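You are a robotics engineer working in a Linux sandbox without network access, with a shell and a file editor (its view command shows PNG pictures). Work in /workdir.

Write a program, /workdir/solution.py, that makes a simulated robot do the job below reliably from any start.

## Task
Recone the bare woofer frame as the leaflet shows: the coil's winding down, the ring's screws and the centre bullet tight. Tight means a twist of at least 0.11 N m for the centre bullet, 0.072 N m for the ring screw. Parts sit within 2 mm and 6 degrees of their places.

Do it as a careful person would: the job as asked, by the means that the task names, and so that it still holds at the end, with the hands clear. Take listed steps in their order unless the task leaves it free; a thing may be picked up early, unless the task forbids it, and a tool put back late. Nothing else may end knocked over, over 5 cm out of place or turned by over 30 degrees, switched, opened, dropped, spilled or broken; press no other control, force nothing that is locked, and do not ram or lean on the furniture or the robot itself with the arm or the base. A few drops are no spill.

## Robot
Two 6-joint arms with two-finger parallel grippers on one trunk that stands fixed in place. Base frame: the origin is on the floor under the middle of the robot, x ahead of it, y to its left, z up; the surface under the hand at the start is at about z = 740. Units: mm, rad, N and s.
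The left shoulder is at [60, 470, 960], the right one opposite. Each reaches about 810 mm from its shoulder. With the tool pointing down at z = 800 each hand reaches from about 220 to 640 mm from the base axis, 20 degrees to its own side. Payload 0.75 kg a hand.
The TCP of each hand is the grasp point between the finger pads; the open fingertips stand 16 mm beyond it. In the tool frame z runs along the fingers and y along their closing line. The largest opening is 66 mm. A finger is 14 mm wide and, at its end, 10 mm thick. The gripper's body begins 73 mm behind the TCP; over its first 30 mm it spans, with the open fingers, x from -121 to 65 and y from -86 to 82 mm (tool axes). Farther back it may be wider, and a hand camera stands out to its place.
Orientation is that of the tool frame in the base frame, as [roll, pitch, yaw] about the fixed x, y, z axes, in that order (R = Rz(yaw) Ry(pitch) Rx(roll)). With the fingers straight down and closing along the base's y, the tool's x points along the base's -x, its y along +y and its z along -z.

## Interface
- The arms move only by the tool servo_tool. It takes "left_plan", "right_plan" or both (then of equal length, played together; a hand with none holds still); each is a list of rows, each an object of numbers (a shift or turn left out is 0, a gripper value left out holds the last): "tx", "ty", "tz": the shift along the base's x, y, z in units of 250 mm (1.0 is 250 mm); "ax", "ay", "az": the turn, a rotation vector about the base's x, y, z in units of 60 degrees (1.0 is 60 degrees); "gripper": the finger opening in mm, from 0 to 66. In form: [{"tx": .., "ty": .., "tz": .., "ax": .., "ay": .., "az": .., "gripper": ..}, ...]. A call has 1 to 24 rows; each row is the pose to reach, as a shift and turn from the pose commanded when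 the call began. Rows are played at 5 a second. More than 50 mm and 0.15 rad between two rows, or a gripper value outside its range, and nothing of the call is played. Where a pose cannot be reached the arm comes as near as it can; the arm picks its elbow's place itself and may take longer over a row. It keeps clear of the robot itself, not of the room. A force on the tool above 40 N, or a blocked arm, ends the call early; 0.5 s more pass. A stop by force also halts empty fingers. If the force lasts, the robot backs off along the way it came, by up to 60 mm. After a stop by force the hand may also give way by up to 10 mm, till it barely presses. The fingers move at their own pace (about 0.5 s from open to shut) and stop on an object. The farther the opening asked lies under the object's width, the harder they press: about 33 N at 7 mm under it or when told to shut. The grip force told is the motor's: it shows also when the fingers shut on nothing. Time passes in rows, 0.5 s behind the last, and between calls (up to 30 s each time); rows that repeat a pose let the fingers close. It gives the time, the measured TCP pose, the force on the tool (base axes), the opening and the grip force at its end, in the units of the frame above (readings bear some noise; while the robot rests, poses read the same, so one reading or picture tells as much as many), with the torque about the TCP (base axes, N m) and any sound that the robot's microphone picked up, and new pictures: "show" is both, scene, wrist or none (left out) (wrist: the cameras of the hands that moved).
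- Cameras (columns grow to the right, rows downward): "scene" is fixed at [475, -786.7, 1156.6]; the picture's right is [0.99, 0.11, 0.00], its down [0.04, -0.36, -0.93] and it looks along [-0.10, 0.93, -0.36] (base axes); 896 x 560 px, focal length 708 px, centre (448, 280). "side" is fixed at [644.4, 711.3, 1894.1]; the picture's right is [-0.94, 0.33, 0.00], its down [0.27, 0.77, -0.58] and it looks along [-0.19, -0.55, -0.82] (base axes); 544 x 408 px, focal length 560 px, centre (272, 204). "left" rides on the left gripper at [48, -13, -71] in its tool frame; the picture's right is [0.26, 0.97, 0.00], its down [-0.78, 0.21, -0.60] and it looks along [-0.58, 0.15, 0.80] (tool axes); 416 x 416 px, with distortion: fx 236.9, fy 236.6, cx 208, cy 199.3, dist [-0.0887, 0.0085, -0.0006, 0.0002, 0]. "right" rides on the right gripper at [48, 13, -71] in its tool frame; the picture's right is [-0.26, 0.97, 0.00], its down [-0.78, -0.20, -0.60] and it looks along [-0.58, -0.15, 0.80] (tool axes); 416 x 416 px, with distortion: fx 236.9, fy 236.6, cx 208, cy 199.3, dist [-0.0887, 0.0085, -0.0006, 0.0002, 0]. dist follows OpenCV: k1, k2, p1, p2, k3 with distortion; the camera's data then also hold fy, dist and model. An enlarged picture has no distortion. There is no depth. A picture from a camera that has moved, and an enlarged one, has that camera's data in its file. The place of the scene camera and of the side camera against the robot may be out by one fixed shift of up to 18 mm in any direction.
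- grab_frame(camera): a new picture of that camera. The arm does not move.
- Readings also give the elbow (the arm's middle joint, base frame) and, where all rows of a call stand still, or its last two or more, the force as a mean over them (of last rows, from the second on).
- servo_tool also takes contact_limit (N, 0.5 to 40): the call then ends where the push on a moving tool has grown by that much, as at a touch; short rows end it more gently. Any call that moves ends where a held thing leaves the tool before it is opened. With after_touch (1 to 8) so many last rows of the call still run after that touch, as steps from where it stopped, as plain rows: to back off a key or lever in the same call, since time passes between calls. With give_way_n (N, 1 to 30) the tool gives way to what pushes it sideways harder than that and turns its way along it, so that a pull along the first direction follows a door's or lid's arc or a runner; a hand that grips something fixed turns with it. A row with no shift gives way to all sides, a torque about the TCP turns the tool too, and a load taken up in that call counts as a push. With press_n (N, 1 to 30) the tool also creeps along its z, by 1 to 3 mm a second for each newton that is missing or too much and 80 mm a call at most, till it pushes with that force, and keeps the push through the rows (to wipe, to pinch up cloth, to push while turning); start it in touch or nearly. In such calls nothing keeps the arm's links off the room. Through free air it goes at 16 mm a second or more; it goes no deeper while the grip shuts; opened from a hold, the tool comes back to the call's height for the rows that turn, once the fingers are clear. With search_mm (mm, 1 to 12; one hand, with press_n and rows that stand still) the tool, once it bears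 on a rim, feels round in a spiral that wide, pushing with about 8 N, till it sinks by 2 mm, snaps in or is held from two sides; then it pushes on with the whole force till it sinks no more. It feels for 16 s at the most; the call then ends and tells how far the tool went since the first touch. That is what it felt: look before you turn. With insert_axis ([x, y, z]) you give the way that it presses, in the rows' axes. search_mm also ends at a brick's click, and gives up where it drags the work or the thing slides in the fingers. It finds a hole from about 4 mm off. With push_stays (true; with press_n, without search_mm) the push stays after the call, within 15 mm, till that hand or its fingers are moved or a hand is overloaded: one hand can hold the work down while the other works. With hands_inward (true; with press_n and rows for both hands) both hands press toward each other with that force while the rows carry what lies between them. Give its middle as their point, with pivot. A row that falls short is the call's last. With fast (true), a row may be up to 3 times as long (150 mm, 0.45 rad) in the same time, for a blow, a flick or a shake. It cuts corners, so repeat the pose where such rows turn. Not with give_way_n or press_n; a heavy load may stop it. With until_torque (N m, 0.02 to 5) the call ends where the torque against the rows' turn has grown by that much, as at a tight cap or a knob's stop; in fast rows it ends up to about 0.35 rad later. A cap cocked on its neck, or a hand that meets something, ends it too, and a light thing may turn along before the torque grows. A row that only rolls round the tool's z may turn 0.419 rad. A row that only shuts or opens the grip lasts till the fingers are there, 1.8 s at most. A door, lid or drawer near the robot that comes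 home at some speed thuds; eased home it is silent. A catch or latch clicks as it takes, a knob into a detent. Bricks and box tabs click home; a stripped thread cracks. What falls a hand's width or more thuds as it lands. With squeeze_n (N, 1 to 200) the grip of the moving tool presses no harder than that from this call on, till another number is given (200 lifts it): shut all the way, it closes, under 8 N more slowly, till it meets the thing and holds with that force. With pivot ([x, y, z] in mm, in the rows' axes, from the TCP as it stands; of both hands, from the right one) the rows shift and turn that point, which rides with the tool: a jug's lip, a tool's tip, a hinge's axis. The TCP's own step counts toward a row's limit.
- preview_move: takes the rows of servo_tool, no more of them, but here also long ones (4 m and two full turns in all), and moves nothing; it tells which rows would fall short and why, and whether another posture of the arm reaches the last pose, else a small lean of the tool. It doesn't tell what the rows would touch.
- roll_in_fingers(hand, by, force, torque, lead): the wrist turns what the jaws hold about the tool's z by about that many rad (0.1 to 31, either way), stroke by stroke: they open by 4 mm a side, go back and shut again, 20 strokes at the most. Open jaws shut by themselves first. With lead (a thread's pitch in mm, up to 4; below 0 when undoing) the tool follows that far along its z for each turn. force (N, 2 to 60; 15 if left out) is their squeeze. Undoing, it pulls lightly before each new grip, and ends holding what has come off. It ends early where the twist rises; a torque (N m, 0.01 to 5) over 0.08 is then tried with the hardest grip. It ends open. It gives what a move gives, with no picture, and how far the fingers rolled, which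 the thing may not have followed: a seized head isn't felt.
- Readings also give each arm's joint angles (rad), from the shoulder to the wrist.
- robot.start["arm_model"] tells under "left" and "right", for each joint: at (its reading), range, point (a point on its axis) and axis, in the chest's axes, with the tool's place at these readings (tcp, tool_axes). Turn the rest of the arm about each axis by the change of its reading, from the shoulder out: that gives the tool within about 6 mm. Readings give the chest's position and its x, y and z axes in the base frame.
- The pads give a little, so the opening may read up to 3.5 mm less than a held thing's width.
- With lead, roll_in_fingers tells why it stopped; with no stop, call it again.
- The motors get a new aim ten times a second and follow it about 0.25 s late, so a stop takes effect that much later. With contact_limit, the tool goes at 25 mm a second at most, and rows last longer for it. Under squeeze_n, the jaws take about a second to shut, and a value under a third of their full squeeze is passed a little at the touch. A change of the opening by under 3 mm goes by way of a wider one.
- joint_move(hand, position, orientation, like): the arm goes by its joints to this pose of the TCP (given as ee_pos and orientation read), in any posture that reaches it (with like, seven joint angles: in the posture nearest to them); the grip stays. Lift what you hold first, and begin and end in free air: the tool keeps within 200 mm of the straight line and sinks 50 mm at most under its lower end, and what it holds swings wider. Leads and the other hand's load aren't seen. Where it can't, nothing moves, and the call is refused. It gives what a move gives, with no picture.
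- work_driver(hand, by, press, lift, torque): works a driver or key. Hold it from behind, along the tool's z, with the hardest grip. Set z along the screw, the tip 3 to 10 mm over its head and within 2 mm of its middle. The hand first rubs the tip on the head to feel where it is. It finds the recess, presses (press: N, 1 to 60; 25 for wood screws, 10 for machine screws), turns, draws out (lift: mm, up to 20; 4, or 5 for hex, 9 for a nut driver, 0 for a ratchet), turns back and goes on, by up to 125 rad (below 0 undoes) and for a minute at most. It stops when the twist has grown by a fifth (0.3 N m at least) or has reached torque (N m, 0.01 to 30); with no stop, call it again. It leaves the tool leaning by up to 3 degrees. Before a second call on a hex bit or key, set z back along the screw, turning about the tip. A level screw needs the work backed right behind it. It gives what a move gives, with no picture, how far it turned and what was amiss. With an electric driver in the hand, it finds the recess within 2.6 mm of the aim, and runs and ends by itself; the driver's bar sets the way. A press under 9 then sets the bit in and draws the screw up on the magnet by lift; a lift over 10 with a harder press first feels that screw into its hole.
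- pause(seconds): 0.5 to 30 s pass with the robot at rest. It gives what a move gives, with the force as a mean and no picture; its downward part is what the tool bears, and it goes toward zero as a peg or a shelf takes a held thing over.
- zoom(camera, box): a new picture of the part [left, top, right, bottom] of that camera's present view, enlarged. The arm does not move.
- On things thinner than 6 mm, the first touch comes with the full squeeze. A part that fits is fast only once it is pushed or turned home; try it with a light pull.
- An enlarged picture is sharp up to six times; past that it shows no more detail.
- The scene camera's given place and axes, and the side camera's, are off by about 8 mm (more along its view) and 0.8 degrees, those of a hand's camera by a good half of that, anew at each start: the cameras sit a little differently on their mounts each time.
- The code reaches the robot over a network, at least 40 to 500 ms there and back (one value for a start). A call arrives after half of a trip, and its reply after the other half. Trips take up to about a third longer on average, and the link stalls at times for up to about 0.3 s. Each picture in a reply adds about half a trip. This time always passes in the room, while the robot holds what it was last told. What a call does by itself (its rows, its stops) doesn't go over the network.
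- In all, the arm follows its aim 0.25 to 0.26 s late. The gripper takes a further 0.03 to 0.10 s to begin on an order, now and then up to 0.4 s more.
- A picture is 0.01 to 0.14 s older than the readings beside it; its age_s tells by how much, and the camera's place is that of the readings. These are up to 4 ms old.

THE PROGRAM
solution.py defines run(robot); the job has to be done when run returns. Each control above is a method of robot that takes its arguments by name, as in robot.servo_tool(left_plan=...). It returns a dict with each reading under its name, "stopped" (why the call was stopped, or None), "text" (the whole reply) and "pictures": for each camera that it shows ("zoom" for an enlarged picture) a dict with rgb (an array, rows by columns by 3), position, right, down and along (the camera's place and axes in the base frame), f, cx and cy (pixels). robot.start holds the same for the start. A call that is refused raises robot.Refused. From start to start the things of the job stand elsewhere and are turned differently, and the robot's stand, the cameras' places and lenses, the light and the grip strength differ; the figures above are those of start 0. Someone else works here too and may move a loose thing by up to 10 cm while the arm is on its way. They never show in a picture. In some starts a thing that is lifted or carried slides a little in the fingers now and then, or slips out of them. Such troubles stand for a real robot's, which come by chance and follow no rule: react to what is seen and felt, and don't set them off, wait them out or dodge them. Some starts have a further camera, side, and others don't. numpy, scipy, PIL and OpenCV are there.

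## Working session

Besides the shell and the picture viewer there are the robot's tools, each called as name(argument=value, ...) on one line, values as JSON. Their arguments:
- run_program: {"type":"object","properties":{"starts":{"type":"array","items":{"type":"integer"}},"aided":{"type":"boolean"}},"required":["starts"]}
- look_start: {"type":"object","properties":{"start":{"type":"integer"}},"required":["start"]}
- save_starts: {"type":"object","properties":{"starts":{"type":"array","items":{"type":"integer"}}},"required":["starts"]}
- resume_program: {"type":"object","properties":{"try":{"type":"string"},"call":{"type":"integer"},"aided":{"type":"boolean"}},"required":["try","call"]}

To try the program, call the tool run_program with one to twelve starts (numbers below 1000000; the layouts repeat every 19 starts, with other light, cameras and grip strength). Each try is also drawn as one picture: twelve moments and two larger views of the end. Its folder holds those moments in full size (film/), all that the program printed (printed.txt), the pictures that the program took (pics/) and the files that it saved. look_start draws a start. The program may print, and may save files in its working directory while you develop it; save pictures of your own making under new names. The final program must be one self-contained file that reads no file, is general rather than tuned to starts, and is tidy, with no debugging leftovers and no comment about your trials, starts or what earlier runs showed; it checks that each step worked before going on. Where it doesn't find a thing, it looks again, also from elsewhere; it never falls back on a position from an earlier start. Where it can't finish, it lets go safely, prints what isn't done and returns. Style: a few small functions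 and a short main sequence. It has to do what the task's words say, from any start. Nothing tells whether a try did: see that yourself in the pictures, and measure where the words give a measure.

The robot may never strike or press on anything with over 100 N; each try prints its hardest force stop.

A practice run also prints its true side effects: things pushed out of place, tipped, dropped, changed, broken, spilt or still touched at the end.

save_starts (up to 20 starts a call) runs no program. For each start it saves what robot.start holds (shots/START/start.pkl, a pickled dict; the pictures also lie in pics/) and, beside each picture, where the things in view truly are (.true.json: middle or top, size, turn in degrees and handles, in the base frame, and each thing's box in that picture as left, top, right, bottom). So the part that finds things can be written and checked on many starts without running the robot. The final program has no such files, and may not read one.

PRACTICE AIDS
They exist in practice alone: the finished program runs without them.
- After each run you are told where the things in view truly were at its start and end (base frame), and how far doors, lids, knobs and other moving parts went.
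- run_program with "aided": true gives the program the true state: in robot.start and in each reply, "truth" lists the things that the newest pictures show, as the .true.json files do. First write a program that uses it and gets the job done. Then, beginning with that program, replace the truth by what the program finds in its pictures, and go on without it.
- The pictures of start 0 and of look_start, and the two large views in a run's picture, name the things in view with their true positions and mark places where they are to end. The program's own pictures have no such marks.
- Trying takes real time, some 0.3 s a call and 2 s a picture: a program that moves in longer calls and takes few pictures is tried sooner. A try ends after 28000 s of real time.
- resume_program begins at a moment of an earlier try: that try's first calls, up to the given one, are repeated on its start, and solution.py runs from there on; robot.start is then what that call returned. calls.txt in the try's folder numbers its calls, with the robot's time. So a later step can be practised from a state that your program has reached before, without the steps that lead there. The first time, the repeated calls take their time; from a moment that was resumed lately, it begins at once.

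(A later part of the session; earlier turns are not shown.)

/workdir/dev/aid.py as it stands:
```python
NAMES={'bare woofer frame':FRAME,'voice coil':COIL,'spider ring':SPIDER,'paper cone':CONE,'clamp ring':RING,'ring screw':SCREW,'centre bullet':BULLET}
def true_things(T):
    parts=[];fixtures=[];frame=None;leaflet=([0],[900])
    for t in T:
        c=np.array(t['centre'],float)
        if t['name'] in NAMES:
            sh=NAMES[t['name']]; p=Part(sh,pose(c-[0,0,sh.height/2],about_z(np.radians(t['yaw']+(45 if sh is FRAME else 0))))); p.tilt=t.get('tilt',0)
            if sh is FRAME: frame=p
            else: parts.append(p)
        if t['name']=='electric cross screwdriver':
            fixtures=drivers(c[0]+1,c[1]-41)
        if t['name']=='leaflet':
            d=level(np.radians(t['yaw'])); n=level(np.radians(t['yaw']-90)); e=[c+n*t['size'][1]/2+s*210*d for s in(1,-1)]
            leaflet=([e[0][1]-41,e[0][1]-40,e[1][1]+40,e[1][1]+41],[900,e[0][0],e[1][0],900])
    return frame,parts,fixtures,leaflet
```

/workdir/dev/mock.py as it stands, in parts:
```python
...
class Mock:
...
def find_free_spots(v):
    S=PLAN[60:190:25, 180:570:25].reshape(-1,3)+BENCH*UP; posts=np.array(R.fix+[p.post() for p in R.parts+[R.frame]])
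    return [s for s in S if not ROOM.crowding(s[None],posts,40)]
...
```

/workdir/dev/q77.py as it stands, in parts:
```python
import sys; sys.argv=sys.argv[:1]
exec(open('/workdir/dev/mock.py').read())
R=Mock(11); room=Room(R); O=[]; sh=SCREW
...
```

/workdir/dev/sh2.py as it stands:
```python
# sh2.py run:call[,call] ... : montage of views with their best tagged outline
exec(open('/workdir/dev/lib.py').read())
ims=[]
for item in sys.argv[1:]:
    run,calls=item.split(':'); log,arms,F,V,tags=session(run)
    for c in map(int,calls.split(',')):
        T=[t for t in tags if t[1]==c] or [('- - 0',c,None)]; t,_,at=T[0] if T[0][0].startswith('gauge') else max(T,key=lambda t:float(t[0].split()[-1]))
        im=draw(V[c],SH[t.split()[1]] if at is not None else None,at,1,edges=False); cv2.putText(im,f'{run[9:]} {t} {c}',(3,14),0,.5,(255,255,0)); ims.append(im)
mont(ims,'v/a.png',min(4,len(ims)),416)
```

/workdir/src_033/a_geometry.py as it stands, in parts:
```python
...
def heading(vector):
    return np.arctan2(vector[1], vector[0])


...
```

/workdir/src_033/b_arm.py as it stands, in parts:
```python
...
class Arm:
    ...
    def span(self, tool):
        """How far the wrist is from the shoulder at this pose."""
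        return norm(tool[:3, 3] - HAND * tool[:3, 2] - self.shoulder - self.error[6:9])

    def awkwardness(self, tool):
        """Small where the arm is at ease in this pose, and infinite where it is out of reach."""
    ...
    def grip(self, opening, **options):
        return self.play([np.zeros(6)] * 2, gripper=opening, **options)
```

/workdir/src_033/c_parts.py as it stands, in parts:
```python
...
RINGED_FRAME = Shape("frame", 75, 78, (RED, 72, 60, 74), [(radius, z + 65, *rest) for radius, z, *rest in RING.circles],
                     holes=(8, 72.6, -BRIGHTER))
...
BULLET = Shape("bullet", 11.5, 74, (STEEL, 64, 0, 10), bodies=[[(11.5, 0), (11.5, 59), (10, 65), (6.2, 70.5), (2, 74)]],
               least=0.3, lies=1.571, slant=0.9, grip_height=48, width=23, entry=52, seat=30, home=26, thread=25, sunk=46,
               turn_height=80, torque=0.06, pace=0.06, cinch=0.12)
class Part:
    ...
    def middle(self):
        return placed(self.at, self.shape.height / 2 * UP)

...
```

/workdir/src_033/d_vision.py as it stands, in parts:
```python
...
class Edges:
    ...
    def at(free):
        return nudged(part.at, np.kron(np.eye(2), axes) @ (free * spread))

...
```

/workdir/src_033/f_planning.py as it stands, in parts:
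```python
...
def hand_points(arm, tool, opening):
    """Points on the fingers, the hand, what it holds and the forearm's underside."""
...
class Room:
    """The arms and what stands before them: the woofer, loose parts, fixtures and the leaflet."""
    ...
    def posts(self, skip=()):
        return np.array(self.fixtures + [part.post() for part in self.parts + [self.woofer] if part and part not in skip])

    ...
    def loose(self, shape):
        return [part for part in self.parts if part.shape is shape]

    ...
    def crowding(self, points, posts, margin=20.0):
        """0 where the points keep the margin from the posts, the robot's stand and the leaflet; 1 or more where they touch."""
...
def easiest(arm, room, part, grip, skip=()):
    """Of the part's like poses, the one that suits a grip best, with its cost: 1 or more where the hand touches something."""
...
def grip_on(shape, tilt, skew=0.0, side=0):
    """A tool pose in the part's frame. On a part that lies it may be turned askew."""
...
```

View /workdir/v/a.png

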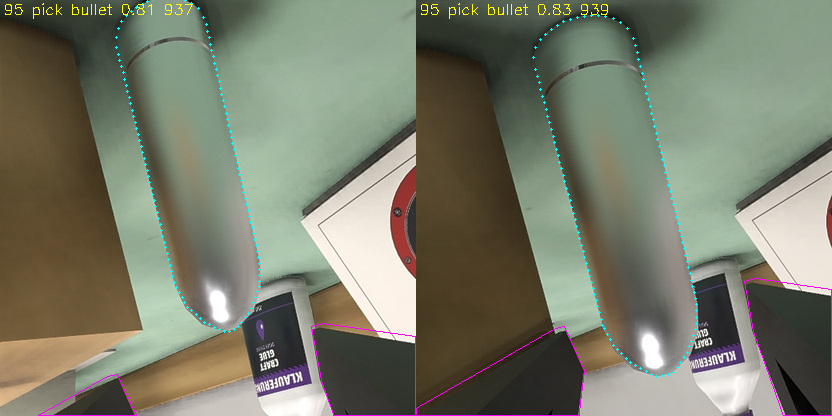

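View /workdir/runs/033_start76/film.png

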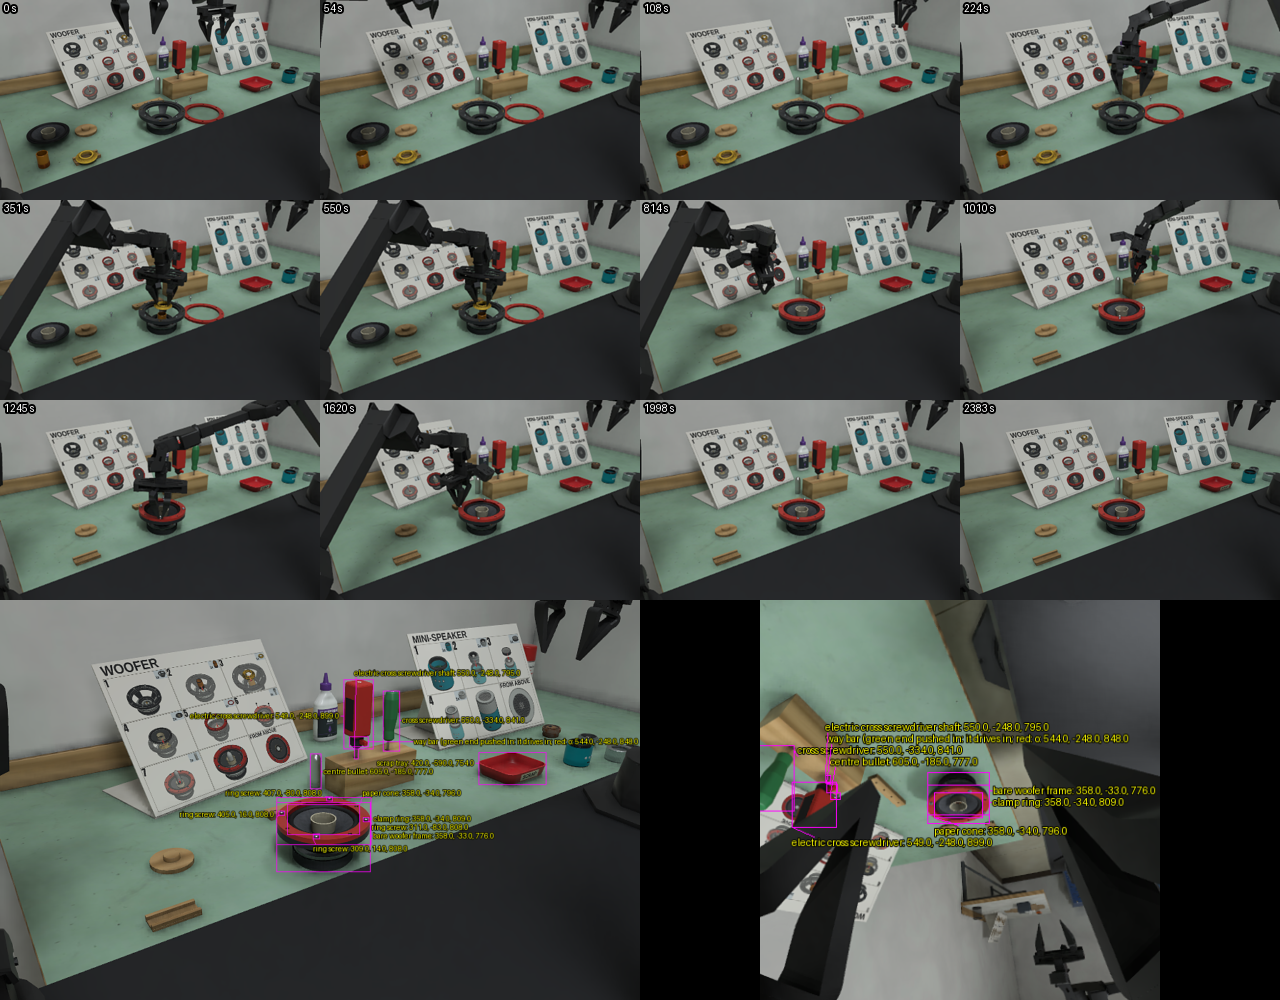

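```bash
cd /workdir; cat > dev/q79.py <<'EOF'
import sys; sys.argv=sys.argv[:1]
exec(open('/workdir/dev/mock.py').read())
R=Mock(0); room=Room(R); O=[]; sh=BULLET
room.woofer,room.fixtures,room.leaflet=R.frame,R.fix,R.leaf
R.parts=[p for p in R.parts if p.shape is BULLET]; room.woofer.shape=RINGED_FRAME
room.parts=list(R.parts); room.free=find_free_spots(0); p=room.loose(sh)[0]; print(np.round(R.fix),R.frame.at[:3,3],p.middle())
def breadth(shape,grip): return shape.width+26*abs(grip[2,1])
rows=[]; arm=room.arms[1]
for tilt in [1,8,16,24,32,40,50,60,-8,-15,-22,-30,-40]:
    for skew in np.arange(-5,6)*.1:
        g=grip_on(sh,np.radians(tilt),skew); c,at=easiest(arm,room,p,g); T=at@g
        if c<50: rows.append((round(c,2),tilt,round(skew,2),round(np.degrees(np.arccos(-T[2,2]))),round(np.degrees(heading(T[:3,2]))),round(np.degrees(heading(T[:3,1]))),round(arm.span(T)),round(arm.awkwardness(T),2),[round(room.crowding(hand_points(arm,T,breadth(sh,g)+14),q[None]),2) for q in room.posts([p])]))
for r in sorted(rows)[:40]: print(r)
EOF
export OMP_NUM_THREADS=1 OPENBLAS_NUM_THREADS=1; python3 dev/q79.py 2>&1 | sed 's/np.float64//g; s/[()]//g'
```

```text
[[ 550. -288.  811.    0.   36.   95.]
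 [ 550. -247.  967.    8.   15.   15.]
 [ 544. -247.  856.    6.   26.    0.]
 [ 550. -333.  938.   18.    0.    0.]] [360. -36. 740.] [ 605. -184.  777.]
0.69, -15, -0.5, 32, -41, 168, 587, 0.36, [0.21, 0.12, 0.0, 0.0, 0.0]
0.86, -22, -0.5, 36, -42, 178, 587, 0.36, [0.48, 0.02, 0.0, 0.0, 0.0]
1.03, 1, 0.5, 29, -40, 138, 587, 0.36, [0.0, 0.66, 0.0, 0.0, 0.0]
1.1, -8, -0.5, 30, -38, 158, 583, 0.29, [0.06, 0.75, 0.0, 0.0, 0.0]
1.2, 8, 0.5, 30, -36, 128, 579, 0.21, [0.06, 0.57, 0.0, 0.0, 0.0]
1.33, -30, -0.5, 41, -42, -172, 585, 0.33, [1.0, 0.0, 0.0, 0.0, 0.0]
1.44, -15, -0.4, 27, -37, 178, 582, 0.27, [0.58, 0.6, 0.0, 0.0, 0.0]
1.45, -8, -0.4, 24, -42, 158, 594, 0.52, [0.07, 0.53, 0.0, 0.0, 0.0]
1.74, 8, 0.4, 24, -32, 128, 580, 0.22, [0.04, 1.46, 0.02, 0.0, 0.0]
1.82, -22, -0.4, 31, -38, -172, 580, 0.25, [1.12, 0.45, 0.0, 0.0, 0.0]
1.98, 40, 0.5, 48, -42, 78, 582, 0.28, [1.52, 0.17, 0.0, 0.0, 0.0]
2.0, 1, 0.4, 23, -39, 138, 592, 0.46, [0.0, 1.54, 0.0, 0.0, 0.0]
2.07, -40, -0.5, 48, -42, -162, 583, 0.3, [1.77, 0.0, 0.0, 0.0, 0.0]
2.22, 50, 0.5, 56, -34, 78, 558, 0.06, [1.91, 0.26, 0.0, 0.0, 0.0]
2.28, 50, 0.0, 50, -42, 48, 580, 0.27, [1.72, 0.29, 0.0, 0.0, 0.0]
2.34, -30, -0.4, 37, -38, -162, 576, 0.18, [1.92, 0.24, 0.0, 0.0, 0.0]
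2.34, -30, -0.3, 34, -45, -162, 592, 0.49, [1.73, 0.12, 0.0, 0.0, 0.0]
2.42, 32, 0.5, 42, -40, 88, 578, 0.21, [0.91, 1.3, 0.0, 0.0, 0.0]
2.46, 60, 0.0, 60, -42, 48, 581, 0.29, [2.17, 0.0, 0.0, 0.0, 0.0]
2.47, -30, 0.5, 41, -42, -92, 579, 0.24, [0.89, 1.34, 0.0, 0.0, 0.0]
2.54, 50, -0.1, 50, -37, 48, 567, 0.1, [2.18, 0.26, 0.0, 0.0, 0.0]
2.72, -30, 0.4, 37, -46, -102, 590, 0.46, [1.35, 0.92, 0.0, 0.0, 0.0]
2.72, 60, 0.5, 64, -27, 78, 537, 0.06, [2.42, 0.23, 0.01, 0.0, 0.0]
2.75, -40, 0.0, 40, -42, -132, 582, 0.28, [1.54, 0.6, 0.0, 0.0, 0.26]
2.79, 32, 0.4, 39, -44, 78, 589, 0.43, [1.4, 0.96, 0.0, 0.0, 0.0]
2.82, 60, -0.1, 60, -39, 48, 571, 0.15, [2.68, 0.0, 0.0, 0.0, 0.0]
2.89, -8, -0.3, 19, -37, 168, 593, 0.49, [0.45, 1.2, 0.01, 0.0, 0.0]
2.9, -40, -0.4, 45, -37, -152, 569, 0.11, [2.75, 0.04, 0.0, 0.0, 0.0]
2.92, -40, -0.3, 43, -43, -152, 584, 0.32, [2.6, 0.0, 0.0, 0.0, 0.0]
2.95, 60, 0.1, 60, -35, 58, 561, 0.07, [2.65, 0.23, 0.0, 0.0, 0.0]
2.96, -30, -0.1, 30, -42, -142, 587, 0.38, [2.15, 0.42, 0.01, 0.0, 0.0]
2.98, -40, -0.1, 40, -45, -142, 590, 0.45, [2.52, 0.0, 0.0, 0.0, 0.01]
3.13, 40, 0.4, 45, -37, 78, 570, 0.11, [1.96, 1.04, 0.02, 0.0, 0.0]
3.13, 50, 0.4, 54, -40, 68, 576, 0.2, [2.87, 0.06, 0.0, 0.0, 0.0]
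3.15, 60, 0.2, 61, -39, 58, 571, 0.15, [2.91, 0.09, 0.0, 0.0, 0.0]
3.22, 40, -0.1, 40, -45, 38, 589, 0.44, [2.5, 0.28, 0.0, 0.0, 0.0]
3.3, 60, -0.4, 63, -39, 38, 572, 0.17, [3.1, 0.04, 0.0, 0.0, 0.0]
3.37, 60, -0.2, 61, -35, 48, 560, 0.08, [3.18, 0.11, 0.0, 0.0, 0.0]
3.41, 8, 0.3, 19, -27, 128, 581, 0.24, [0.03, 2.99, 0.14, 0.0, 0.0]
3.42, 60, 0.4, 63, -35, 68, 560, 0.07, [3.34, 0.02, 0.0, 0.0, 0.0]
```

```bash
cd /workdir; grep -n "^> \|TROUBLE\|!!" runs/033_start76/out.txt | grep -v "torque" | head -40 | cut -c1-170; awk '/^> insert/{n++} n==2' runs/033_start76/out.txt | grep -v "watch_woofer/s" | awk '/fit gauge_grip/{k=$4 $5; if(k==p)next; p=k} {print}' | head -120 | cut -c1-150
```

```text
1:> find_frame 1 t 0.0 w 0 cpu 2
3:> calibrate 8 t 16.2 w 16 cpu 2
9:> survey 51 t 110.7 w 175 cpu 21
15:> calibrate 67 t 143.8 w 235 cpu 28
17:> plan 112 t 243.9 w 371 cpu 43
19:> pick 112 t 243.9 w 374 cpu 44 left coil [367.8 334.4 760. ] t0
34:> insert 126 t 269.3 w 406 cpu 45 left
63:> sighted 154 t 301.9 w 461 cpu 47 left coil
68:> plan 158 t 301.9 w 469 cpu 48
70:> pick 158 t 301.9 w 471 cpu 49 left spider [329.1 231.7 754. ] t0
87:> insert 176 t 325.5 w 502 cpu 50 left
210:< TROUBLE insert the spider does not go down to its seat
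211:> set_down 276 t 423.7 w 703 cpu 63 left spider [329.8 231.7 754. ] t0
222:> plan 290 t 442.0 w 728 cpu 63
224:> pick 290 t 442.0 w 729 cpu 63 left spider [329.8 231.7 754. ] t0
226:< TROUBLE pick the spider is not as it was
227:> gather 296 t 451.3 w 739 cpu 64 spider
228:> examine 315 t 485.8 w 778 cpu 66 spider [338. 226. 740.]
232:> plan 329 t 516.8 w 808 cpu 69
234:> pick 329 t 516.8 w 809 cpu 69 left spider [337.5 225.1 754.4] t0
248:> insert 344 t 540.3 w 835 cpu 70 left
276:> sighted 370 t 570.1 w 897 cpu 73 left spider
281:> plan 374 t 570.1 w 903 cpu 73
283:> pick 374 t 570.1 w 904 cpu 74 left cone [496.1 288.7 753.2] t1
298:> insert 390 t 591.6 w 932 cpu 75 left
323:> sighted 414 t 619.6 w 984 cpu 77 left cone
328:> plan 418 t 619.6 w 994 cpu 78
330:> pick 418 t 619.6 w 1001 cpu 79 right ring [ 356.  -215.7  744. ] t0
344:> insert 435 t 648.7 w 1033 cpu 80 right
368:> sighted 457 t 674.0 w 1081 cpu 83 right ring
373:> plan 461 t 674.0 w 1089 cpu 83
375:> pick 461 t 674.0 w 1127 cpu 95 right screw [ 470. -179.  749.] t0
393:> insert 477 t 705.7 w 1159 cpu 97 right
427:> sighted 500 t 733.0 w 1218 cpu 100 right screw
432:> plan 504 t 733.0 w 1225 cpu 101
434:> pick 504 t 733.0 w 1236 cpu 108 left screw [516.5  70.  749. ] t0
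436:< TROUBLE pick the screw is not as it was
437:> gather 514 t 763.6 w 1261 cpu 108 screw
438:> examine 533 t 800.3 w 1307 cpu 111 screw [521.  70. 740.]
444:> plan 550 t 837.9 w 1358 cpu 120
> insert 176 t 325.5 w 502 cpu 50 left
  fit find/s frame [180] [-0.01  0.01  0.  ] [0.  0.  1.1] 0.78 at [359.6 -35.8 776. ]
  fit watch_woofer frame [178, 179] [-0.08 -0.05  0.  ] [0. 0. 0.] 0.85 at [359.7 -36.  776. ] true [360.0, -36.0, 776.0] y-84 t0
  fit gauge_grip spider [181, 182] [0. 0. 0.] [0. 0. 0.] 0.0 at [358.3 -34.2 847.3] true [362.0, -41.0, 848.0] y-109 t0
  fit gauge_grip spider [184] [0. 0. 0.] [0. 0. 0.] 0.0 at [360.7 -38.2 820.8] true [364.0, -44.0, 820.0] y-108 t1
      c 185 4.8 [-0.4 -1.3 19.8] 0.4 [ 4. -6.  6.] 19
      c 186 5.0 [-0.9 -0.5 14.7] 0.2 [ 2. -4.  5.] 14
      c 187 4.9 [-0.5 -1.  10.6] 0.3 [ 4. -5.  6.] 20
      c 188 3.5 [-0.7 -0.6  7.1] 0.4 [ 3. -6.  5.] 16
      c 189 3.6 [-0.6  2.4 -0.8] 0.7 [-14.  21.   2.] 20
    approach insert -0.85
      c 190 2.6 [-0.5  2.5 17.7] 0.7 [-13.  22.   3.] 21
      c 191 3.0 [ 1.7 -0.3 17.7] 0.3 [-8. 13.  6.] 30
      c 192 3.0 [ 2.2 -1.  17.3] 0.3 [-11.  21.   9.] 43
    approach insert 17.29
  fit watch_woofer frame [195, 196] [-0.01  0.01  0.  ] [ 0.  0. -0.] 0.9 at [359.7 -36.  776. ] true [360.0, -36.0, 776.0] y-84 t0
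  fit gauge_grip spider [197, 198] [0. 0. 0.] [0. 0. 0.] 0.0 at [359.8 -34.9 842.3] true [363.0, -41.0, 843.0] y-109 t0
  fit gauge_grip spider [200] [0. 0. 0.] [0. 0. 0.] 0.0 at [359.  -36.3 821.8] true [363.0, -42.0, 822.0] y-109 t0
      c 201 5.0 [-0.5 -0.5 18.3] 0.3 [ 4. -6.  6.] 19
      c 202 4.6 [-0.3 -0.6 13.3] 0.2 [ 4. -6.  5.] 15
      c 203 4.4 [-0.1  0.   9.3] 0.1 [ 1. -5.  6.] 21
      c 204 4.7 [ 0.1 -0.4  4.4] 0.2 [ 2. -6.  6.] 20
      c 205 4.4 [-0.5  1.3 -1.4] 0.3 [-14.  24.   3.] 24
    approach insert -1.38
      c 206 2.9 [-0.5  0.9 17.4] 0.3 [-14.  25.   6.] 37
      c 207 2.9 [ 0.7 -0.6 17.2] 0.2 [-9. 16.  9.] 45
    approach insert 17.21
  fit watch_woofer frame [210, 211] [ 0.06 -0.14  0.  ] [ 0.  0. -0.] 0.84 at [359.7 -36.1 776. ] true [360.0, -36.0, 776.0] y-84 t0
  fit gauge_grip spider [212, 213] [0. 0. 0.] [0. 0. 0.] 0.0 at [359.5 -35.4 843.4] true [363.0, -41.0, 844.0] y-109 t3
  fit gauge_grip spider [215] [0. 0. 0.] [0. 0. 0.] 0.0 at [360.4 -33.7 819.1] true [364.0, -39.0, 819.0] y-109 t3
      c 216 4.4 [-1.4  3.9 12.5] 0.7 [-15.  24.   2.] 19
      c 217 4.2 [0.2 1.6 8.2] 0.6 [-16.  26.   1.] 18
      c 218 4.1 [ 1.2 -1.4  5.1] 0.2 [  5. -10.   4.] 7
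      c 219 2.6 [ 1.1 -1.4  3.2] 0.3 [  5. -10.   4.] 8
      c 220 3.2 [ 0.8 -1.2  2.4] 0.3 [ 0. -1.  6.] 20
      c 221 2.4 [ 0.1 -0.4 -1.2] 0.3 [ 5. -8.  4.] 9
    approach insert -1.19
      c 222 3.0 [ 0.1 -0.4 17.4] 0.3 [ 6. -9.  7.] 24
      c 223 2.9 [ 0.3 -0.7 17.3] 0.4 [ 5. -8.  9.] 31
    approach insert 17.3
  fit watch_woofer frame [226, 227] [0.03 0.05 0.  ] [0.  0.  0.1] 0.89 at [359.8 -36.1 776. ] true [360.0, -36.0, 776.0] y-84 t0
  fit gauge_grip spider [228, 229] [0. 0. 0.] [0. 0. 0.] 0.0 at [358.9 -32.5 840.4] true [362.0, -39.0, 841.0] y-110 t4
  fit gauge_grip spider [231] [0. 0. 0.] [0. 0. 0.] 0.0 at [357.  -36.6 818.8] true [360.0, -42.0, 819.0] y-110 t3
      c 232 4.4 [-2.1 -0.  15.1] 0.4 [-3.  6.  4.] 18
      c 233 3.8 [-1.6 -0.4 12. ] 0.3 [-1.  0.  5.] 19
      c 234 4.0 [-0.7  1.1  6.5] 0.5 [-8. 12.  4.] 19
      c 235 3.2 [-0.6  0.7  2.9] 0.5 [-9. 16.  3.] 19
      c 236 2.8 [ 0.6 -1.8  0.6] 0.3 [ 5. -9.  4.] 11
    approach insert 0.67
      c 237 2.8 [ 1.6 -1.7 18.9] 0.5 [ 4. -8.  5.] 14
      c 238 2.7 [ 1.5 -1.6 17.1] 0.6 [-4.  8.  5.] 28
      c 239 2.9 [ 1.4 -1.3 17.1] 0.6 [ 4. -6.  9.] 31
      c 240 2.9 [ 1.6 -1.8 16.8] 0.8 [ 12. -21.  13.] 41
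    approach insert 16.85
  fit watch_woofer frame [244, 245] [-0.2  0.   0. ] [0. 0. 0.] 0.9 at [359.6 -36.1 776. ] true [360.0, -36.0, 776.0] y-84 t0
  fit gauge_grip spider [246, 247] [0. 0. 0.] [0. 0. 0.] 0.0 at [357.5 -36.2 841.4] true [361.0, -42.0, 841.0] y-110 t5
  fit gauge_grip spider [249] [0. 0. 0.] [0. 0. 0.] 0.0 at [358.9 -34.2 821.7] true [362.0, -40.0, 822.0] y-110 t4
      c 250 4.9 [ 0.7  0.6 19.6] 0.2 [ 2. -4.  6.] 19
      c 251 4.9 [ 0.   1.8 13.8] 0.3 [-2.  5.  5.] 20
      c 252 4.6 [0.7 0.6 8.6] 0.2 [ 2. -3.  5.] 17
      c 253 4.3 [0.6 0.6 4.5] 0.2 [ 0. -0.  6.] 20
      c 254 4.5 [1.  0.2 0.6] 0.2 [ 0. -1.  5.] 17
    approach insert 0.62
      c 255 2.8 [ 1.  -0.4 17.2] 0.3 [  8. -13.   9.] 27
      c 256 2.9 [ 0.8 -1.2 17.2] 0.4 [ 6. -9. 10.] 34
      c 257 2.9 [ 1.4 -1.8 16.6] 0.7 [ 12. -19.  14.] 46
    approach insert 16.67
  fit watch_woofer frame [260, 261] [0.19 0.01 0.  ] [ 0.  0. -0.] 0.89 at [359.8 -36.1 776. ] true [360.0, -36.0, 776.0] y-84 t0
  fit gauge_grip spider [262, 263] [0. 0. 0.] [0. 0. 0.] 0.0 at [357.8 -36.  841.7] true [361.0, -42.0, 842.0] y-111 t8
  fit gauge_grip spider [265] [0. 0. 0.] [0. 0. 0.] 0.0 at [360.1 -35.2 817.7] true [363.0, -41.0, 817.0] y-111 t7
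      c 266 4.1 [ 0.3  2.  15.6] 0.2 [ 1. -3.  6.] 20
      c 267 3.9 [-0.2  3.   8.4] 0.7 [-7. 14.  3.] 18
      c 268 4.2 [-0.8  2.9  3.6] 0.9 [-11.  21.   2.] 17
      c 269 3.5 [ 0.4 -0.5  0.4] 0.2 [-6. 12.  4.] 17
    approach insert 0.4
      c 270 2.8 [ 1.  -1.8 17.6] 0.2 [-0.  3.  5.] 20
      c 271 2.9 [ 2.1 -2.6 16.9] 0.7 [  8. -14.   8.] 24
      c 272 2.8 [ 2.2 -2.5 15.4] 1.0 [ 12. -19.  10.] 31
      c 273 2.6 [ 2.2 -2.4 15.3] 1.0 [ 10. -16.   8.] 27
      c 274 2.6 [ 1.8 -2.1 15.1] 1.2 [  7. -10.   9.] 36
    approach insert 15.21
< TROUBLE insert the spider does not go down to its seat
> set_down 276 t 423.7 w 703 cpu 63 left spider [329.8 231.7 754. ] t0
      c 278 4.0 [-0.3  1.1 22.1] 0.2 [ 0. -2.  7.] 13
      c 279 3.9 [ 0.3  1.1 18.5] 0.2 [ 2. -2.  6.] 12
      c 280 3.9 [-0.3  1.8 12.7] 0.3 [-2.  2.  5.] 13
      c 281 3.4 [-1.1  2.4  9.8] 0.6 [-4.  5.  7.] 14
      c 282 3.6 [-1.2  1.4  5.3] 0.5 [-6.  7.  8.] 17
      c 283 3.1 [-1.4  1.1  3. ] 0.6 [-9.  9.  9.] 21
      c 284 3.9 [-0.7  0.2  1. ] 0.3 [-9.  8. 12.] 27
      c 285 2.0 [ 1.3 -1.2  0.6] 0.4 [-7.  5. 14.] 33
      c 286 1.6 [ 2.2 -2.3  0.1] 0.7 [-4.  2. 15.] 34
    approach set_down 0.17
> plan 290 t 442.0 w 728 cpu 63
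< plan left spider [329.8 231.7 754. ] t0 tilt 8 span 336 place 0
> pick 290 t 442.0 w 729 cpu 63 left spider [329.8 231.7 754. ] t0
  fit pick spider [292] [0. 0. 0.] [0. 0. 0.] 0.0 at [329.8 231.7 754. ] true [339.0, 226.0, 754.0] y-97 t0
< TROUBLE pick the spider is not as it was
> gather 296 t 451.3 w 739 cpu 64 spider
> examine 315 t 485.8 w 778 cpu 66 spider [338. 226. 740.]
  fit recognise/s spider [319, 323, 328] [-0.03  0.07  0.05] [ 0.1 -0.1 -0. ] 0.82 at [337.5 225.1 754.4] true [339.0, 226.0, 754.0] y-97 t0
  fit recognise/s spider [319, 323, 328] [-0.03  0.07  0.05] [ 0.1 -0.1 -0. ] 0.82 at [337.5 225.1 754.4] true [339.0, 226.0, 754.0] y-97 t0
< examine spider [337.5 225.1 754.4] t0
> plan 329 t 516.8 w 808 cpu 69
< plan left spider [337.5 225.1 754.4] t0 tilt 8 span 348 place 0
> pick 329 t 516.8 w 809 cpu 69 left spider [337.5 225.1 754.4] t0
  fit pick spider [333] [0.1  0.11 0.  ] [0.  0.  0.1] 0.88 at [337.6 225.2 754.4] true [339.0, 226.0, 754.0] y-97 t0
  fit pick spider [335] [-0.2 -0.   0. ] [-0.  -0.   0.1] 0.92 at [337.4 225.2 754.4] true [339.0, 226.0, 754.0] y-97 t0
      c 336 4.8 [-6.6  4.1 12. ] 0.7 [-10.   9.   5.] 14
      c 337 4.3 [-4.4  2.3  7.9] 0.9 [-8.  8.  6.] 13
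      c 338 4.2 [-1.4  0.9  4.3] 0.3 [-10.   7.   7.] 15
      c 339 4.4 [ 0.6 -0.   0.7] 0.4 [-11.  10.   7.] 16
    approach pick 0.56
    grip 340 35.6 16.2
    grip 341 35.6 16.2
  fit gauge_grip spider [343] [ 2.55 -0.42  0.73] [0.2 0.2 0. ] 0.93 at [338.3 225.2 784.8] true [340.0, 226.0, 784.0] y-96 t0
  fit gauge_grip spider [343] [0. 0. 0.] [0. 0. 0.] 0.0 at [335.7 225.6 778. ] true [340.0, 226.0, 784.0] y-96 t0
```

```bash
cd /workdir; sed -n 70,87p runs/033_start76/out.txt | cut -c1-190; export OMP_NUM_THREADS=1 OPENBLAS_NUM_THREADS=1; python3 dev/sh2.py 033_start76:175,181,182,184; echo; echo ==== 89; awk '/^> pick/{n++} n==1' runs/033_start89/out.txt | grep -v "watch_woofer/s" | awk '/fit gauge_grip/{k=$4 $5; if(k==p)next; p=k} {print}' | head -150 | cut -c1-150
```

```text
> pick 158 t 301.9 w 471 cpu 49 left spider [329.1 231.7 754. ] t0
  fit pick spider [162] [ 0.53 -0.13  0.  ] [0.  0.  0.1] 0.87 at [329.7 231.5 754. ] true [331.0, 232.0, 754.0] y-90 t0
  fit pick spider [164] [0.18 0.18 0.  ] [0. 0. 0.] 0.86 at [329.8 231.7 754. ] true [331.0, 232.0, 754.0] y-90 t0
      c 165 4.1 [-1.5  2.3 15.7] 0.5 [-0. -1.  6.] 12
      c 166 4.0 [-2.4  3.  11.5] 0.3 [-3.  1.  7.] 15
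      c 167 4.0 [-3.   3.3  7. ] 0.4 [-4.  5.  6.] 12
      c 168 3.7 [-3.4  3.7  1.8] 0.6 [-8.  9.  7.] 14
      c 169 2.4 [-1.9  0.6  0.9] 0.5 [-10.  10.  10.] 24
      c 170 1.1 [-0.5  0.2  0.8] 0.3 [-12.  11.  12.] 28
      c 171 0.8 [ 1.5 -1.4  0.8] 0.2 [-12.  11.  11.] 28
    approach pick 0.45
    grip 172 35.8 16.3
    grip 173 35.8 15.3
  fit gauge_grip spider [175] [0. 0. 0.] [0. 0. 0.] 0.0 at [330.2 231.1 786.6] true [336.0, 227.0, 787.0] y-90 t0
  fit gauge_grip spider [175] [0. 0. 0.] [0. 0. 0.] 0.0 at [330.2 231.1 783.6] true [336.0, 227.0, 787.0] y-90 t0
  fit gauge_grip spider [175] [0. 0. 0.] [0. 0. 0.] 0.0 at [330.2 231.1 780.6] true [336.0, 227.0, 787.0] y-90 t0
  fit gauge_grip spider [175] [0. 0. 0.] [0. 0. 0.] 0.0 at [330.2 231.1 777.6] true [336.0, 227.0, 787.0] y-90 t0
> insert 176 t 325.5 w 502 cpu 50 left

==== 89
> pick 116 t 298.7 w 419 cpu 46 left coil [353.   99.3 760. ] t0
  fit pick coil [118] [0.74 0.12 0.  ] [0.  0.  0.7] 0.82 at [353.7  99.4 760. ] true [347.0, 102.0, 760.0] y55 t0
  fit pick coil [120] [-0.07  0.34  0.  ] [0.  0.  0.3] 0.83 at [353.6  99.7 760. ] true [347.0, 102.0, 760.0] y55 t0
      c 121 4.8 [-2.  -0.2 19.4] 0.6 [ 1. -2.  4.] 11
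      c 122 4.9 [-1.8  0.5 14.6] 0.4 [-1.  0.  6.] 17
      c 123 4.9 [-2.2  2.   7. ] 0.2 [-9. 10.  3.] 16
      c 124 3.6 [-2.5  3.5  2.1] 0.8 [-11.  12.   4.] 14
      c 125 2.6 [-0.6  1.3  0.3] 0.4 [-9. 10.  6.] 19
    approach pick 0.43
    grip 126 28.0 18.2
    grip 127 28.0 17.9
  fit gauge_grip coil [129] [ 0.87 -0.21  0.81] [-0.1 -0.9  0.1] 0.94 at [353.9 101.5 787.9] true [348.0, 103.0, 788.0] y55 t1
> insert 130 t 331.6 w 451 cpu 47 left
  fit watch_woofer frame [133, 134] [0.09 0.15 0.  ] [ 0.  0. -0.] 0.87 at [390.8 -23.4 776. ] true [385.0, -21.0, 776.0] y176 t0
  fit gauge_grip coil [135, 136] [ 0.22  0.33 -1.75] [0.7 0.4 0. ] 0.55 at [387.6 -21.8 869.2] true [382.0, -19.0, 869.0] y55 t0
  fit gauge_grip coil [138] [-0.58 -0.    1.64] [-0.4 -0.2 -0. ] 0.84 at [389.9 -22.3 815.3] true [384.0, -20.0, 815.0] y54 t1
  fit gauge_grip coil [138] [-0.57 -0.01  7.61] [-0.4 -0.2 -0. ] 0.83 at [389.9 -22.3 815.3] true [384.0, -20.0, 815.0] y54 t1
  fit gauge_grip coil [138] [0. 0. 0.] [0. 0. 0.] 0.0 at [390.6 -22.4 804.7] true [384.0, -20.0, 815.0] y54 t1
      c 139 4.7 [-1.1  3.8 17.8] 0.2 [-5. 10.  3.] 15
      c 140 4.4 [-1.2  3.7 13. ] 0.2 [-16.  23.   2.] 17
      c 141 4.3 [0.2 1.7 8.6] 0.2 [-16.  24.   2.] 16
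      c 142 4.3 [0.6 0.9 4.4] 0.1 [-15.  23.   3.] 19
      c 143 4.4 [ 2.3 -1.7  3.8] 0.6 [-1.  2.  5.] 20
      c 144 3.8 [ 1.4 -1.6  0.4] 0.5 [-1.  1.  3.] 15
    approach insert 0.4
      c 145 2.6 [ 1.3 -1.3 14.3] 0.5 [ 6. -7.  8.] 26
      c 146 2.9 [ 1.7 -1.6 14.2] 0.9 [ 13. -18.  12.] 39
    approach insert 14.25
  fit watch_woofer frame [149, 150] [-0.06 -0.22  0.  ] [ 0.  0. -0.] 0.89 at [390.8 -23.6 776. ] true [385.0, -21.0, 776.0] y176 t0
  fit gauge_grip coil [151, 152] [ 0.29 -0.42  1.21] [ 0.4  0.3 -0. ] 0.52 at [389.3 -20.2 858.9] true [384.0, -18.0, 859.0] y55 t2
  fit gauge_grip coil [154] [-0.1   0.16 -1.39] [-0.3 -0.  -0. ] 0.88 at [390.3 -21.2 807.9] true [385.0, -19.0, 807.0] y54 t0
  fit gauge_grip coil [154] [-0.09  0.16  1.59] [-0.3 -0.  -0. ] 0.88 at [390.3 -21.2 807.9] true [385.0, -19.0, 807.0] y54 t0
  fit gauge_grip coil [154] [-0.08  0.15  7.56] [-0.3 -0.  -0. ] 0.88 at [390.3 -21.3 807.8] true [385.0, -19.0, 807.0] y54 t0
      c 155 4.2 [-1.3  3.6 13.8] 0.2 [-11.  14.   3.] 18
      c 156 4.6 [-1.2  3.2  7. ] 0.5 [-15.  24.   2.] 15
      c 157 3.5 [-0.5  2.   3.6] 0.5 [-15.  24.   3.] 20
      c 158 3.6 [ 1.2 -1.1  2.7] 0.4 [-6. 11.  4.] 19
      c 159 2.7 [ 1.7 -1.7  1. ] 0.5 [-2.  5.  4.] 19
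      c 160 1.0 [ 0.2 -1.  -1.4] 0.2 [ 7. -9.  4.] 9
    approach insert -1.39
      c 161 2.8 [ 0.2 -0.8 13.2] 0.2 [ 1. -2.  7.] 26
      c 162 2.7 [ 0.3 -0.8 13.1] 0.2 [ 2. -3. 10.] 36
    approach insert 13.11
  fit watch_woofer frame [165, 166] [0.01 0.04 0.  ] [0. 0. 0.] 0.87 at [390.8 -23.6 776. ] true [385.0, -21.0, 776.0] y176 t0
  fit gauge_grip coil [167, 168] [ 0.19 -0.44  1.28] [ 0.1 -0.   0. ] 0.54 at [388.3 -20.2 858.6] true [383.0, -18.0, 859.0] y54 t1
  fit gauge_grip coil [170] [-0.4   0.48 -1.51] [-0.   0.1 -0. ] 0.88 at [392.  -23.3 807.5] true [386.0, -21.0, 807.0] y54 t1
  fit gauge_grip coil [170] [-0.38  0.49  4.46] [-0.   0.1 -0. ] 0.88 at [392.  -23.3 807.5] true [386.0, -21.0, 807.0] y54 t1
  fit gauge_grip coil [170] [-0.37  0.48  7.44] [ 0.   0.1 -0. ] 0.9 at [392.  -23.3 807.5] true [386.0, -21.0, 807.0] y54 t1
      c 171 4.1 [-0.8  1.  15.4] 0.4 [ 1. -2.  5.] 18
      c 172 3.8 [-0.5  0.7 11.1] 0.4 [0. 1. 5.] 18
      c 173 3.7 [-0.2  0.5  7.7] 0.3 [ 1. -3.  5.] 18
      c 174 3.8 [0.1 0.1 3.7] 0.3 [ 2. -2.  5.] 16
      c 175 3.7 [ 0.2  0.2 -0.1] 0.3 [ 0. -2.  5.] 18
    approach insert -0.15
      c 176 3.0 [ 0.3 -0.6 13.5] 0.2 [ 2. -3. 10.] 41
      c 177 2.7 [ 0.1 -0.7 13.4] 0.2 [  6. -10.  12.] 43
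    approach insert 13.39
  fit watch_woofer frame [181, 182] [-0.07 -0.02  0.  ] [0. 0. 0.] 0.89 at [390.7 -23.6 776. ] true [385.0, -21.0, 776.0] y176 t0
  fit gauge_grip coil [183, 184] [-0.27  0.24  0.14] [0.5 0.3 0. ] 0.5 at [389.5 -20.5 857.1] true [384.0, -18.0, 857.0] y54 t1
  fit gauge_grip coil [186] [-0.03  0.03  0.19] [-0.3 -0.  -0. ] 0.88 at [387.7 -22.7 809.5] true [382.0, -21.0, 809.0] y55 t0
  fit gauge_grip coil [186] [-0.02  0.02  3.17] [-0.3 -0.  -0. ] 0.88 at [387.7 -22.8 809.5] true [382.0, -21.0, 809.0] y55 t0
  fit gauge_grip coil [186] [-0.01  0.03  9.15] [-0.2 -0.  -0. ] 0.84 at [387.7 -22.8 809.5] true [382.0, -21.0, 809.0] y55 t0
      c 187 4.5 [-2.7  1.4 16. ] 0.3 [-3.  4.  4.] 18
      c 188 4.0 [-3.3  2.6  8.3] 0.6 [-17.  25.   1.] 18
      c 189 4.1 [-2.2  1.   5.4] 0.5 [-17.  25.   1.] 17
      c 190 2.7 [ 0.2 -2.4  4.1] 0.4 [ 2. -6.  4.] 14
      c 191 4.1 [ 0.5 -2.3  2.4] 0.5 [ 4. -7.  5.] 16
      c 192 2.4 [-0.3 -1.2 -0.5] 0.4 [  8. -12.   8.] 25
    approach insert -0.52
      c 193 2.9 [ 0.2 -1.7 14.4] 0.5 [ 10. -16.  11.] 35
      c 194 2.9 [ 0.3 -1.7 14.5] 0.6 [  6. -12.  10.] 36
    approach insert 14.5
  fit watch_woofer frame [198, 199] [0.14 0.03 0.  ] [ 0.   0.  -0.1] 0.88 at [390.9 -23.5 776. ] true [385.0, -21.0, 776.0] y176 t0
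  fit gauge_grip coil [200, 201] [ 0.37  0.21 -0.94] [0.5 0.4 0. ] 0.54 at [390.6 -23.2 866.2] true [385.0, -21.0, 866.0] y54 t1
  fit gauge_grip coil [203] [-0.28 -0.23 -2.78] [-0.8 -0.2 -0.1] 0.82 at [390.6 -22.6 810.4] true [385.0, -21.0, 810.0] y53 t1
  fit gauge_grip coil [203] [-0.27 -0.24  3.18] [-0.8 -0.2 -0.1] 0.83 at [390.6 -22.6 810.4] true [385.0, -21.0, 810.0] y53 t1
  fit gauge_grip coil [203] [-0.26 -0.23  6.18] [-0.8 -0.2 -0.1] 0.83 at [390.6 -22.6 810.4] true [385.0, -21.0, 810.0] y53 t1
      c 204 4.7 [-0.1 -0.1 18.1] 0.7 [ 1. -3.  5.] 17
      c 205 4.5 [ 0.3  1.8 11.2] 0.3 [-9. 15.  2.] 20
      c 206 3.7 [-0.4  2.6  5.7] 0.2 [-16.  25.   0.] 16
      c 207 2.9 [-0.2  2.3  2.7] 0.5 [-16.  24.   2.] 19
      c 208 2.7 [ 0.7  1.2 -0.7] 0.5 [-16.  24.   2.] 18
    approach insert -0.69
      c 209 2.9 [ 0.8  0.3 13.8] 0.4 [-11.  18.   3.] 18
      c 210 2.8 [ 1.  -1.3 13. ] 0.2 [-2.  3.  5.] 17
      c 211 2.7 [ 1.1 -2.  12.6] 0.4 [ 12. -16.  12.] 41
    approach insert 12.61
  fit watch_woofer frame [214, 215] [-0.07 -0.24  0.  ] [0. 0. 0.] 0.88 at [390.8 -23.8 776. ] true [385.0, -21.0, 776.0] y176 t0
  fit gauge_grip coil [216, 217] [-0.56 -0.1   1.57] [0.9 0.6 0. ] 0.52 at [388.4 -19.4 855.8] true [383.0, -17.0, 856.0] y53 t2
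  fit gauge_grip coil [219] [-0.23  0.58 -0.92] [-0.1 -0.1 -0. ] 0.89 at [390.7 -22.9 808.7] true [385.0, -21.0, 808.0] y53 t0
  fit gauge_grip coil [219] [-0.21  0.58  5.03] [-0.1 -0.1 -0. ] 0.88 at [390.7 -22.9 808.6] true [385.0, -21.0, 808.0] y53 t0
  fit gauge_grip coil [219] [-0.2   0.58  8.02] [-0.1 -0.1 -0. ] 0.89 at [390.7 -22.9 808.6] true [385.0, -21.0, 808.0] y53 t0
      c 220 4.3 [-0.4  2.7 15.6] 0.2 [ 1. -1.  5.] 18
      c 221 3.9 [-1.   2.9 10.8] 0.4 [-3.  7.  5.] 20
      c 222 3.6 [-1.3  3.3  4.2] 0.6 [-15.  24.   2.] 18
      c 223 4.1 [-0.8  1.6 -0. ] 0.6 [-16.  24.   2.] 17
    approach insert -0.06
      c 224 3.0 [ 0.1 -0.5 14.5] 0.2 [-4. 11.  5.] 23
      c 225 2.9 [ 1.5 -1.8 15. ] 0.4 [ 5. -6. 10.] 36
    approach insert 14.97
< TROUBLE insert the coil does not go down to its seat
> set_down 227 t 462.7 w 661 cpu 57 left coil [353.6  99.7 760. ] t0
      c 230 3.9 [ 1.1 -0.2 24.3] 0.5 [ 4. -3.  6.] 14
      c 231 3.6 [ 0.8  0.7 20.5] 0.2 [ 4. -3.  6.] 16
      c 232 3.6 [ 0.4  1.4 15.4] 0.2 [ 1. -0.  6.] 17
      c 233 3.3 [ 0.7  0.8 13.3] 0.2 [ 3. -2.  6.] 17
      c 234 3.6 [ 0.5  1.1 10.1] 0.2 [ 2. -2.  5.] 13
      c 235 3.7 [-0.5  0.3  5.9] 0.2 [ 2. -0.  5.] 12
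      c 236 3.4 [-0.5 -0.2  1.3] 0.2 [ 2. -1.  6.] 15
      c 237 2.3 [-0.2 -0.3  1.2] 0.3 [ 2. -3. 11.] 32
      c 238 2.2 [-0.1 -0.5  1.2] 0.3 [-4.  4. 12.] 36
    approach set_down 1.22
> plan 242 t 487.4 w 688 cpu 57
< plan left coil [353.6  99.7 760. ] t0 tilt 8 span 455 place 0
```

View /workdir/v/a.png

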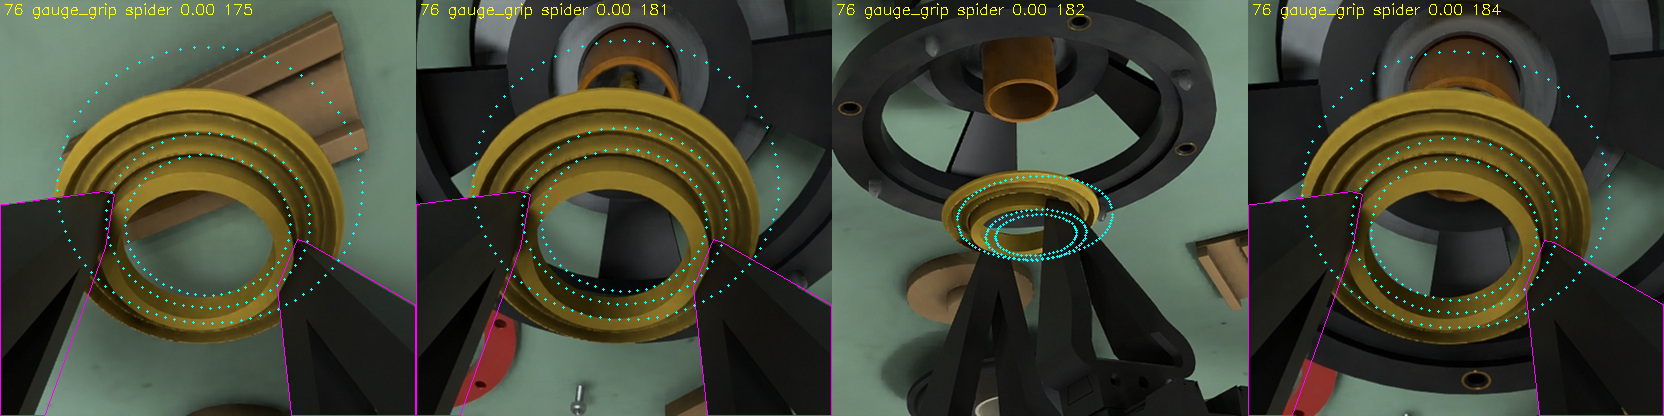

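```bash
cd /workdir; grep -n "passed its limit" runs/033_start*/out.txt | cut -c1-150; for r in 76 79 90 98; do echo == $r; grep -B4 -A1 "TROUBLE pick the screw is not as" runs/033_start$r/out.txt | cut -c1-170; done; echo; echo ===79; grep -n "TROUBLE" runs/033_start79/out.txt runs/033_start90/out.txt | cut -c1-140
```

```text
runs/033_start76/out.txt:993:    !! 1114 ['stopped in row 3 (right hand): the force on the tool passed its limit at 40 N (the readings are from after 
== 76
> plan 504 t 733.0 w 1225 cpu 101
< plan left screw [516.5  70.  749. ] t0 tilt 16 span 550 place 1
> pick 504 t 733.0 w 1236 cpu 108 left screw [516.5  70.  749. ] t0
  fit pick screw [510] [0. 0. 0.] [0. 0. 0.] 0.0 at [516.5  70.  749. ] true [520.0, 70.0, 749.0] y-96 t0
< TROUBLE pick the screw is not as it was
> gather 514 t 763.6 w 1261 cpu 108 screw
== 79
> plan 355 t 527.0 w 891 cpu 75
< plan right screw [ 429.5 -306.5  749. ] t0 tilt 0 span 405 place 0
> pick 355 t 527.0 w 915 cpu 80 right screw [ 429.5 -306.5  749. ] t0
  fit pick screw [360] [0. 0. 0.] [0. 0. 0.] 0.0 at [ 429.5 -306.5  749. ] true [436.0, -297.0, 743.0] y68 t80
< TROUBLE pick the screw is not as it was
> gather 364 t 551.3 w 934 cpu 81 screw
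--
> plan 535 t 804.8 w 1363 cpu 118
< plan right screw [ 290. -290.  749.] t0 tilt 0 span 294 place 0
> pick 535 t 804.8 w 1364 cpu 119 right screw [ 290. -290.  749.] t0
  fit pick screw [538] [0. 0. 0.] [0. 0. 0.] 0.0 at [ 290. -290.  749.] true [296.0, -287.0, 743.0] y-119 t80
< TROUBLE pick the screw is not as it was
> gather 542 t 818.1 w 1378 cpu 119 screw
== 90
> plan 289 t 452.1 w 710 cpu 69
< plan right screw [ 317.  -192.5  749. ] t0 tilt 0 span 384 place 2
> pick 289 t 452.1 w 722 cpu 75 right screw [ 317.  -192.5  749. ] t0
  fit pick screw [292] [0. 0. 0.] [0. 0. 0.] 0.0 at [ 317.  -192.5  749. ] true [312.0, -191.0, 743.0] y-107 t80
< TROUBLE pick the screw is not as it was
> gather 296 t 470.2 w 737 cpu 76 screw
== 98
> plan 332 t 516.5 w 839 cpu 77
< plan right screw [ 431. -308.  749.] t0 tilt 0 span 406 place 0
> pick 332 t 516.5 w 866 cpu 82 right screw [ 431. -308.  749.] t0
  fit pick screw [337] [0. 0. 0.] [0. 0. 0.] 0.0 at [ 431. -308.  749.] true [439.0, -300.0, 743.0] y173 t80
< TROUBLE pick the screw is not as it was
> gather 341 t 541.1 w 886 cpu 83 screw

===79
runs/033_start79/out.txt:297:< TROUBLE pick the screw is not as it was
runs/033_start79/out.txt:462:< TROUBLE insert the screw has swung in the fingers
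runs/033_start79/out.txt:477:< TROUBLE pick the screw is not as it was
runs/033_start90/out.txt:218:< TROUBLE pick the screw is not as it was
runs/033_start90/out.txt:624:< TROUBLE insert the screw does not go down to its seat
```

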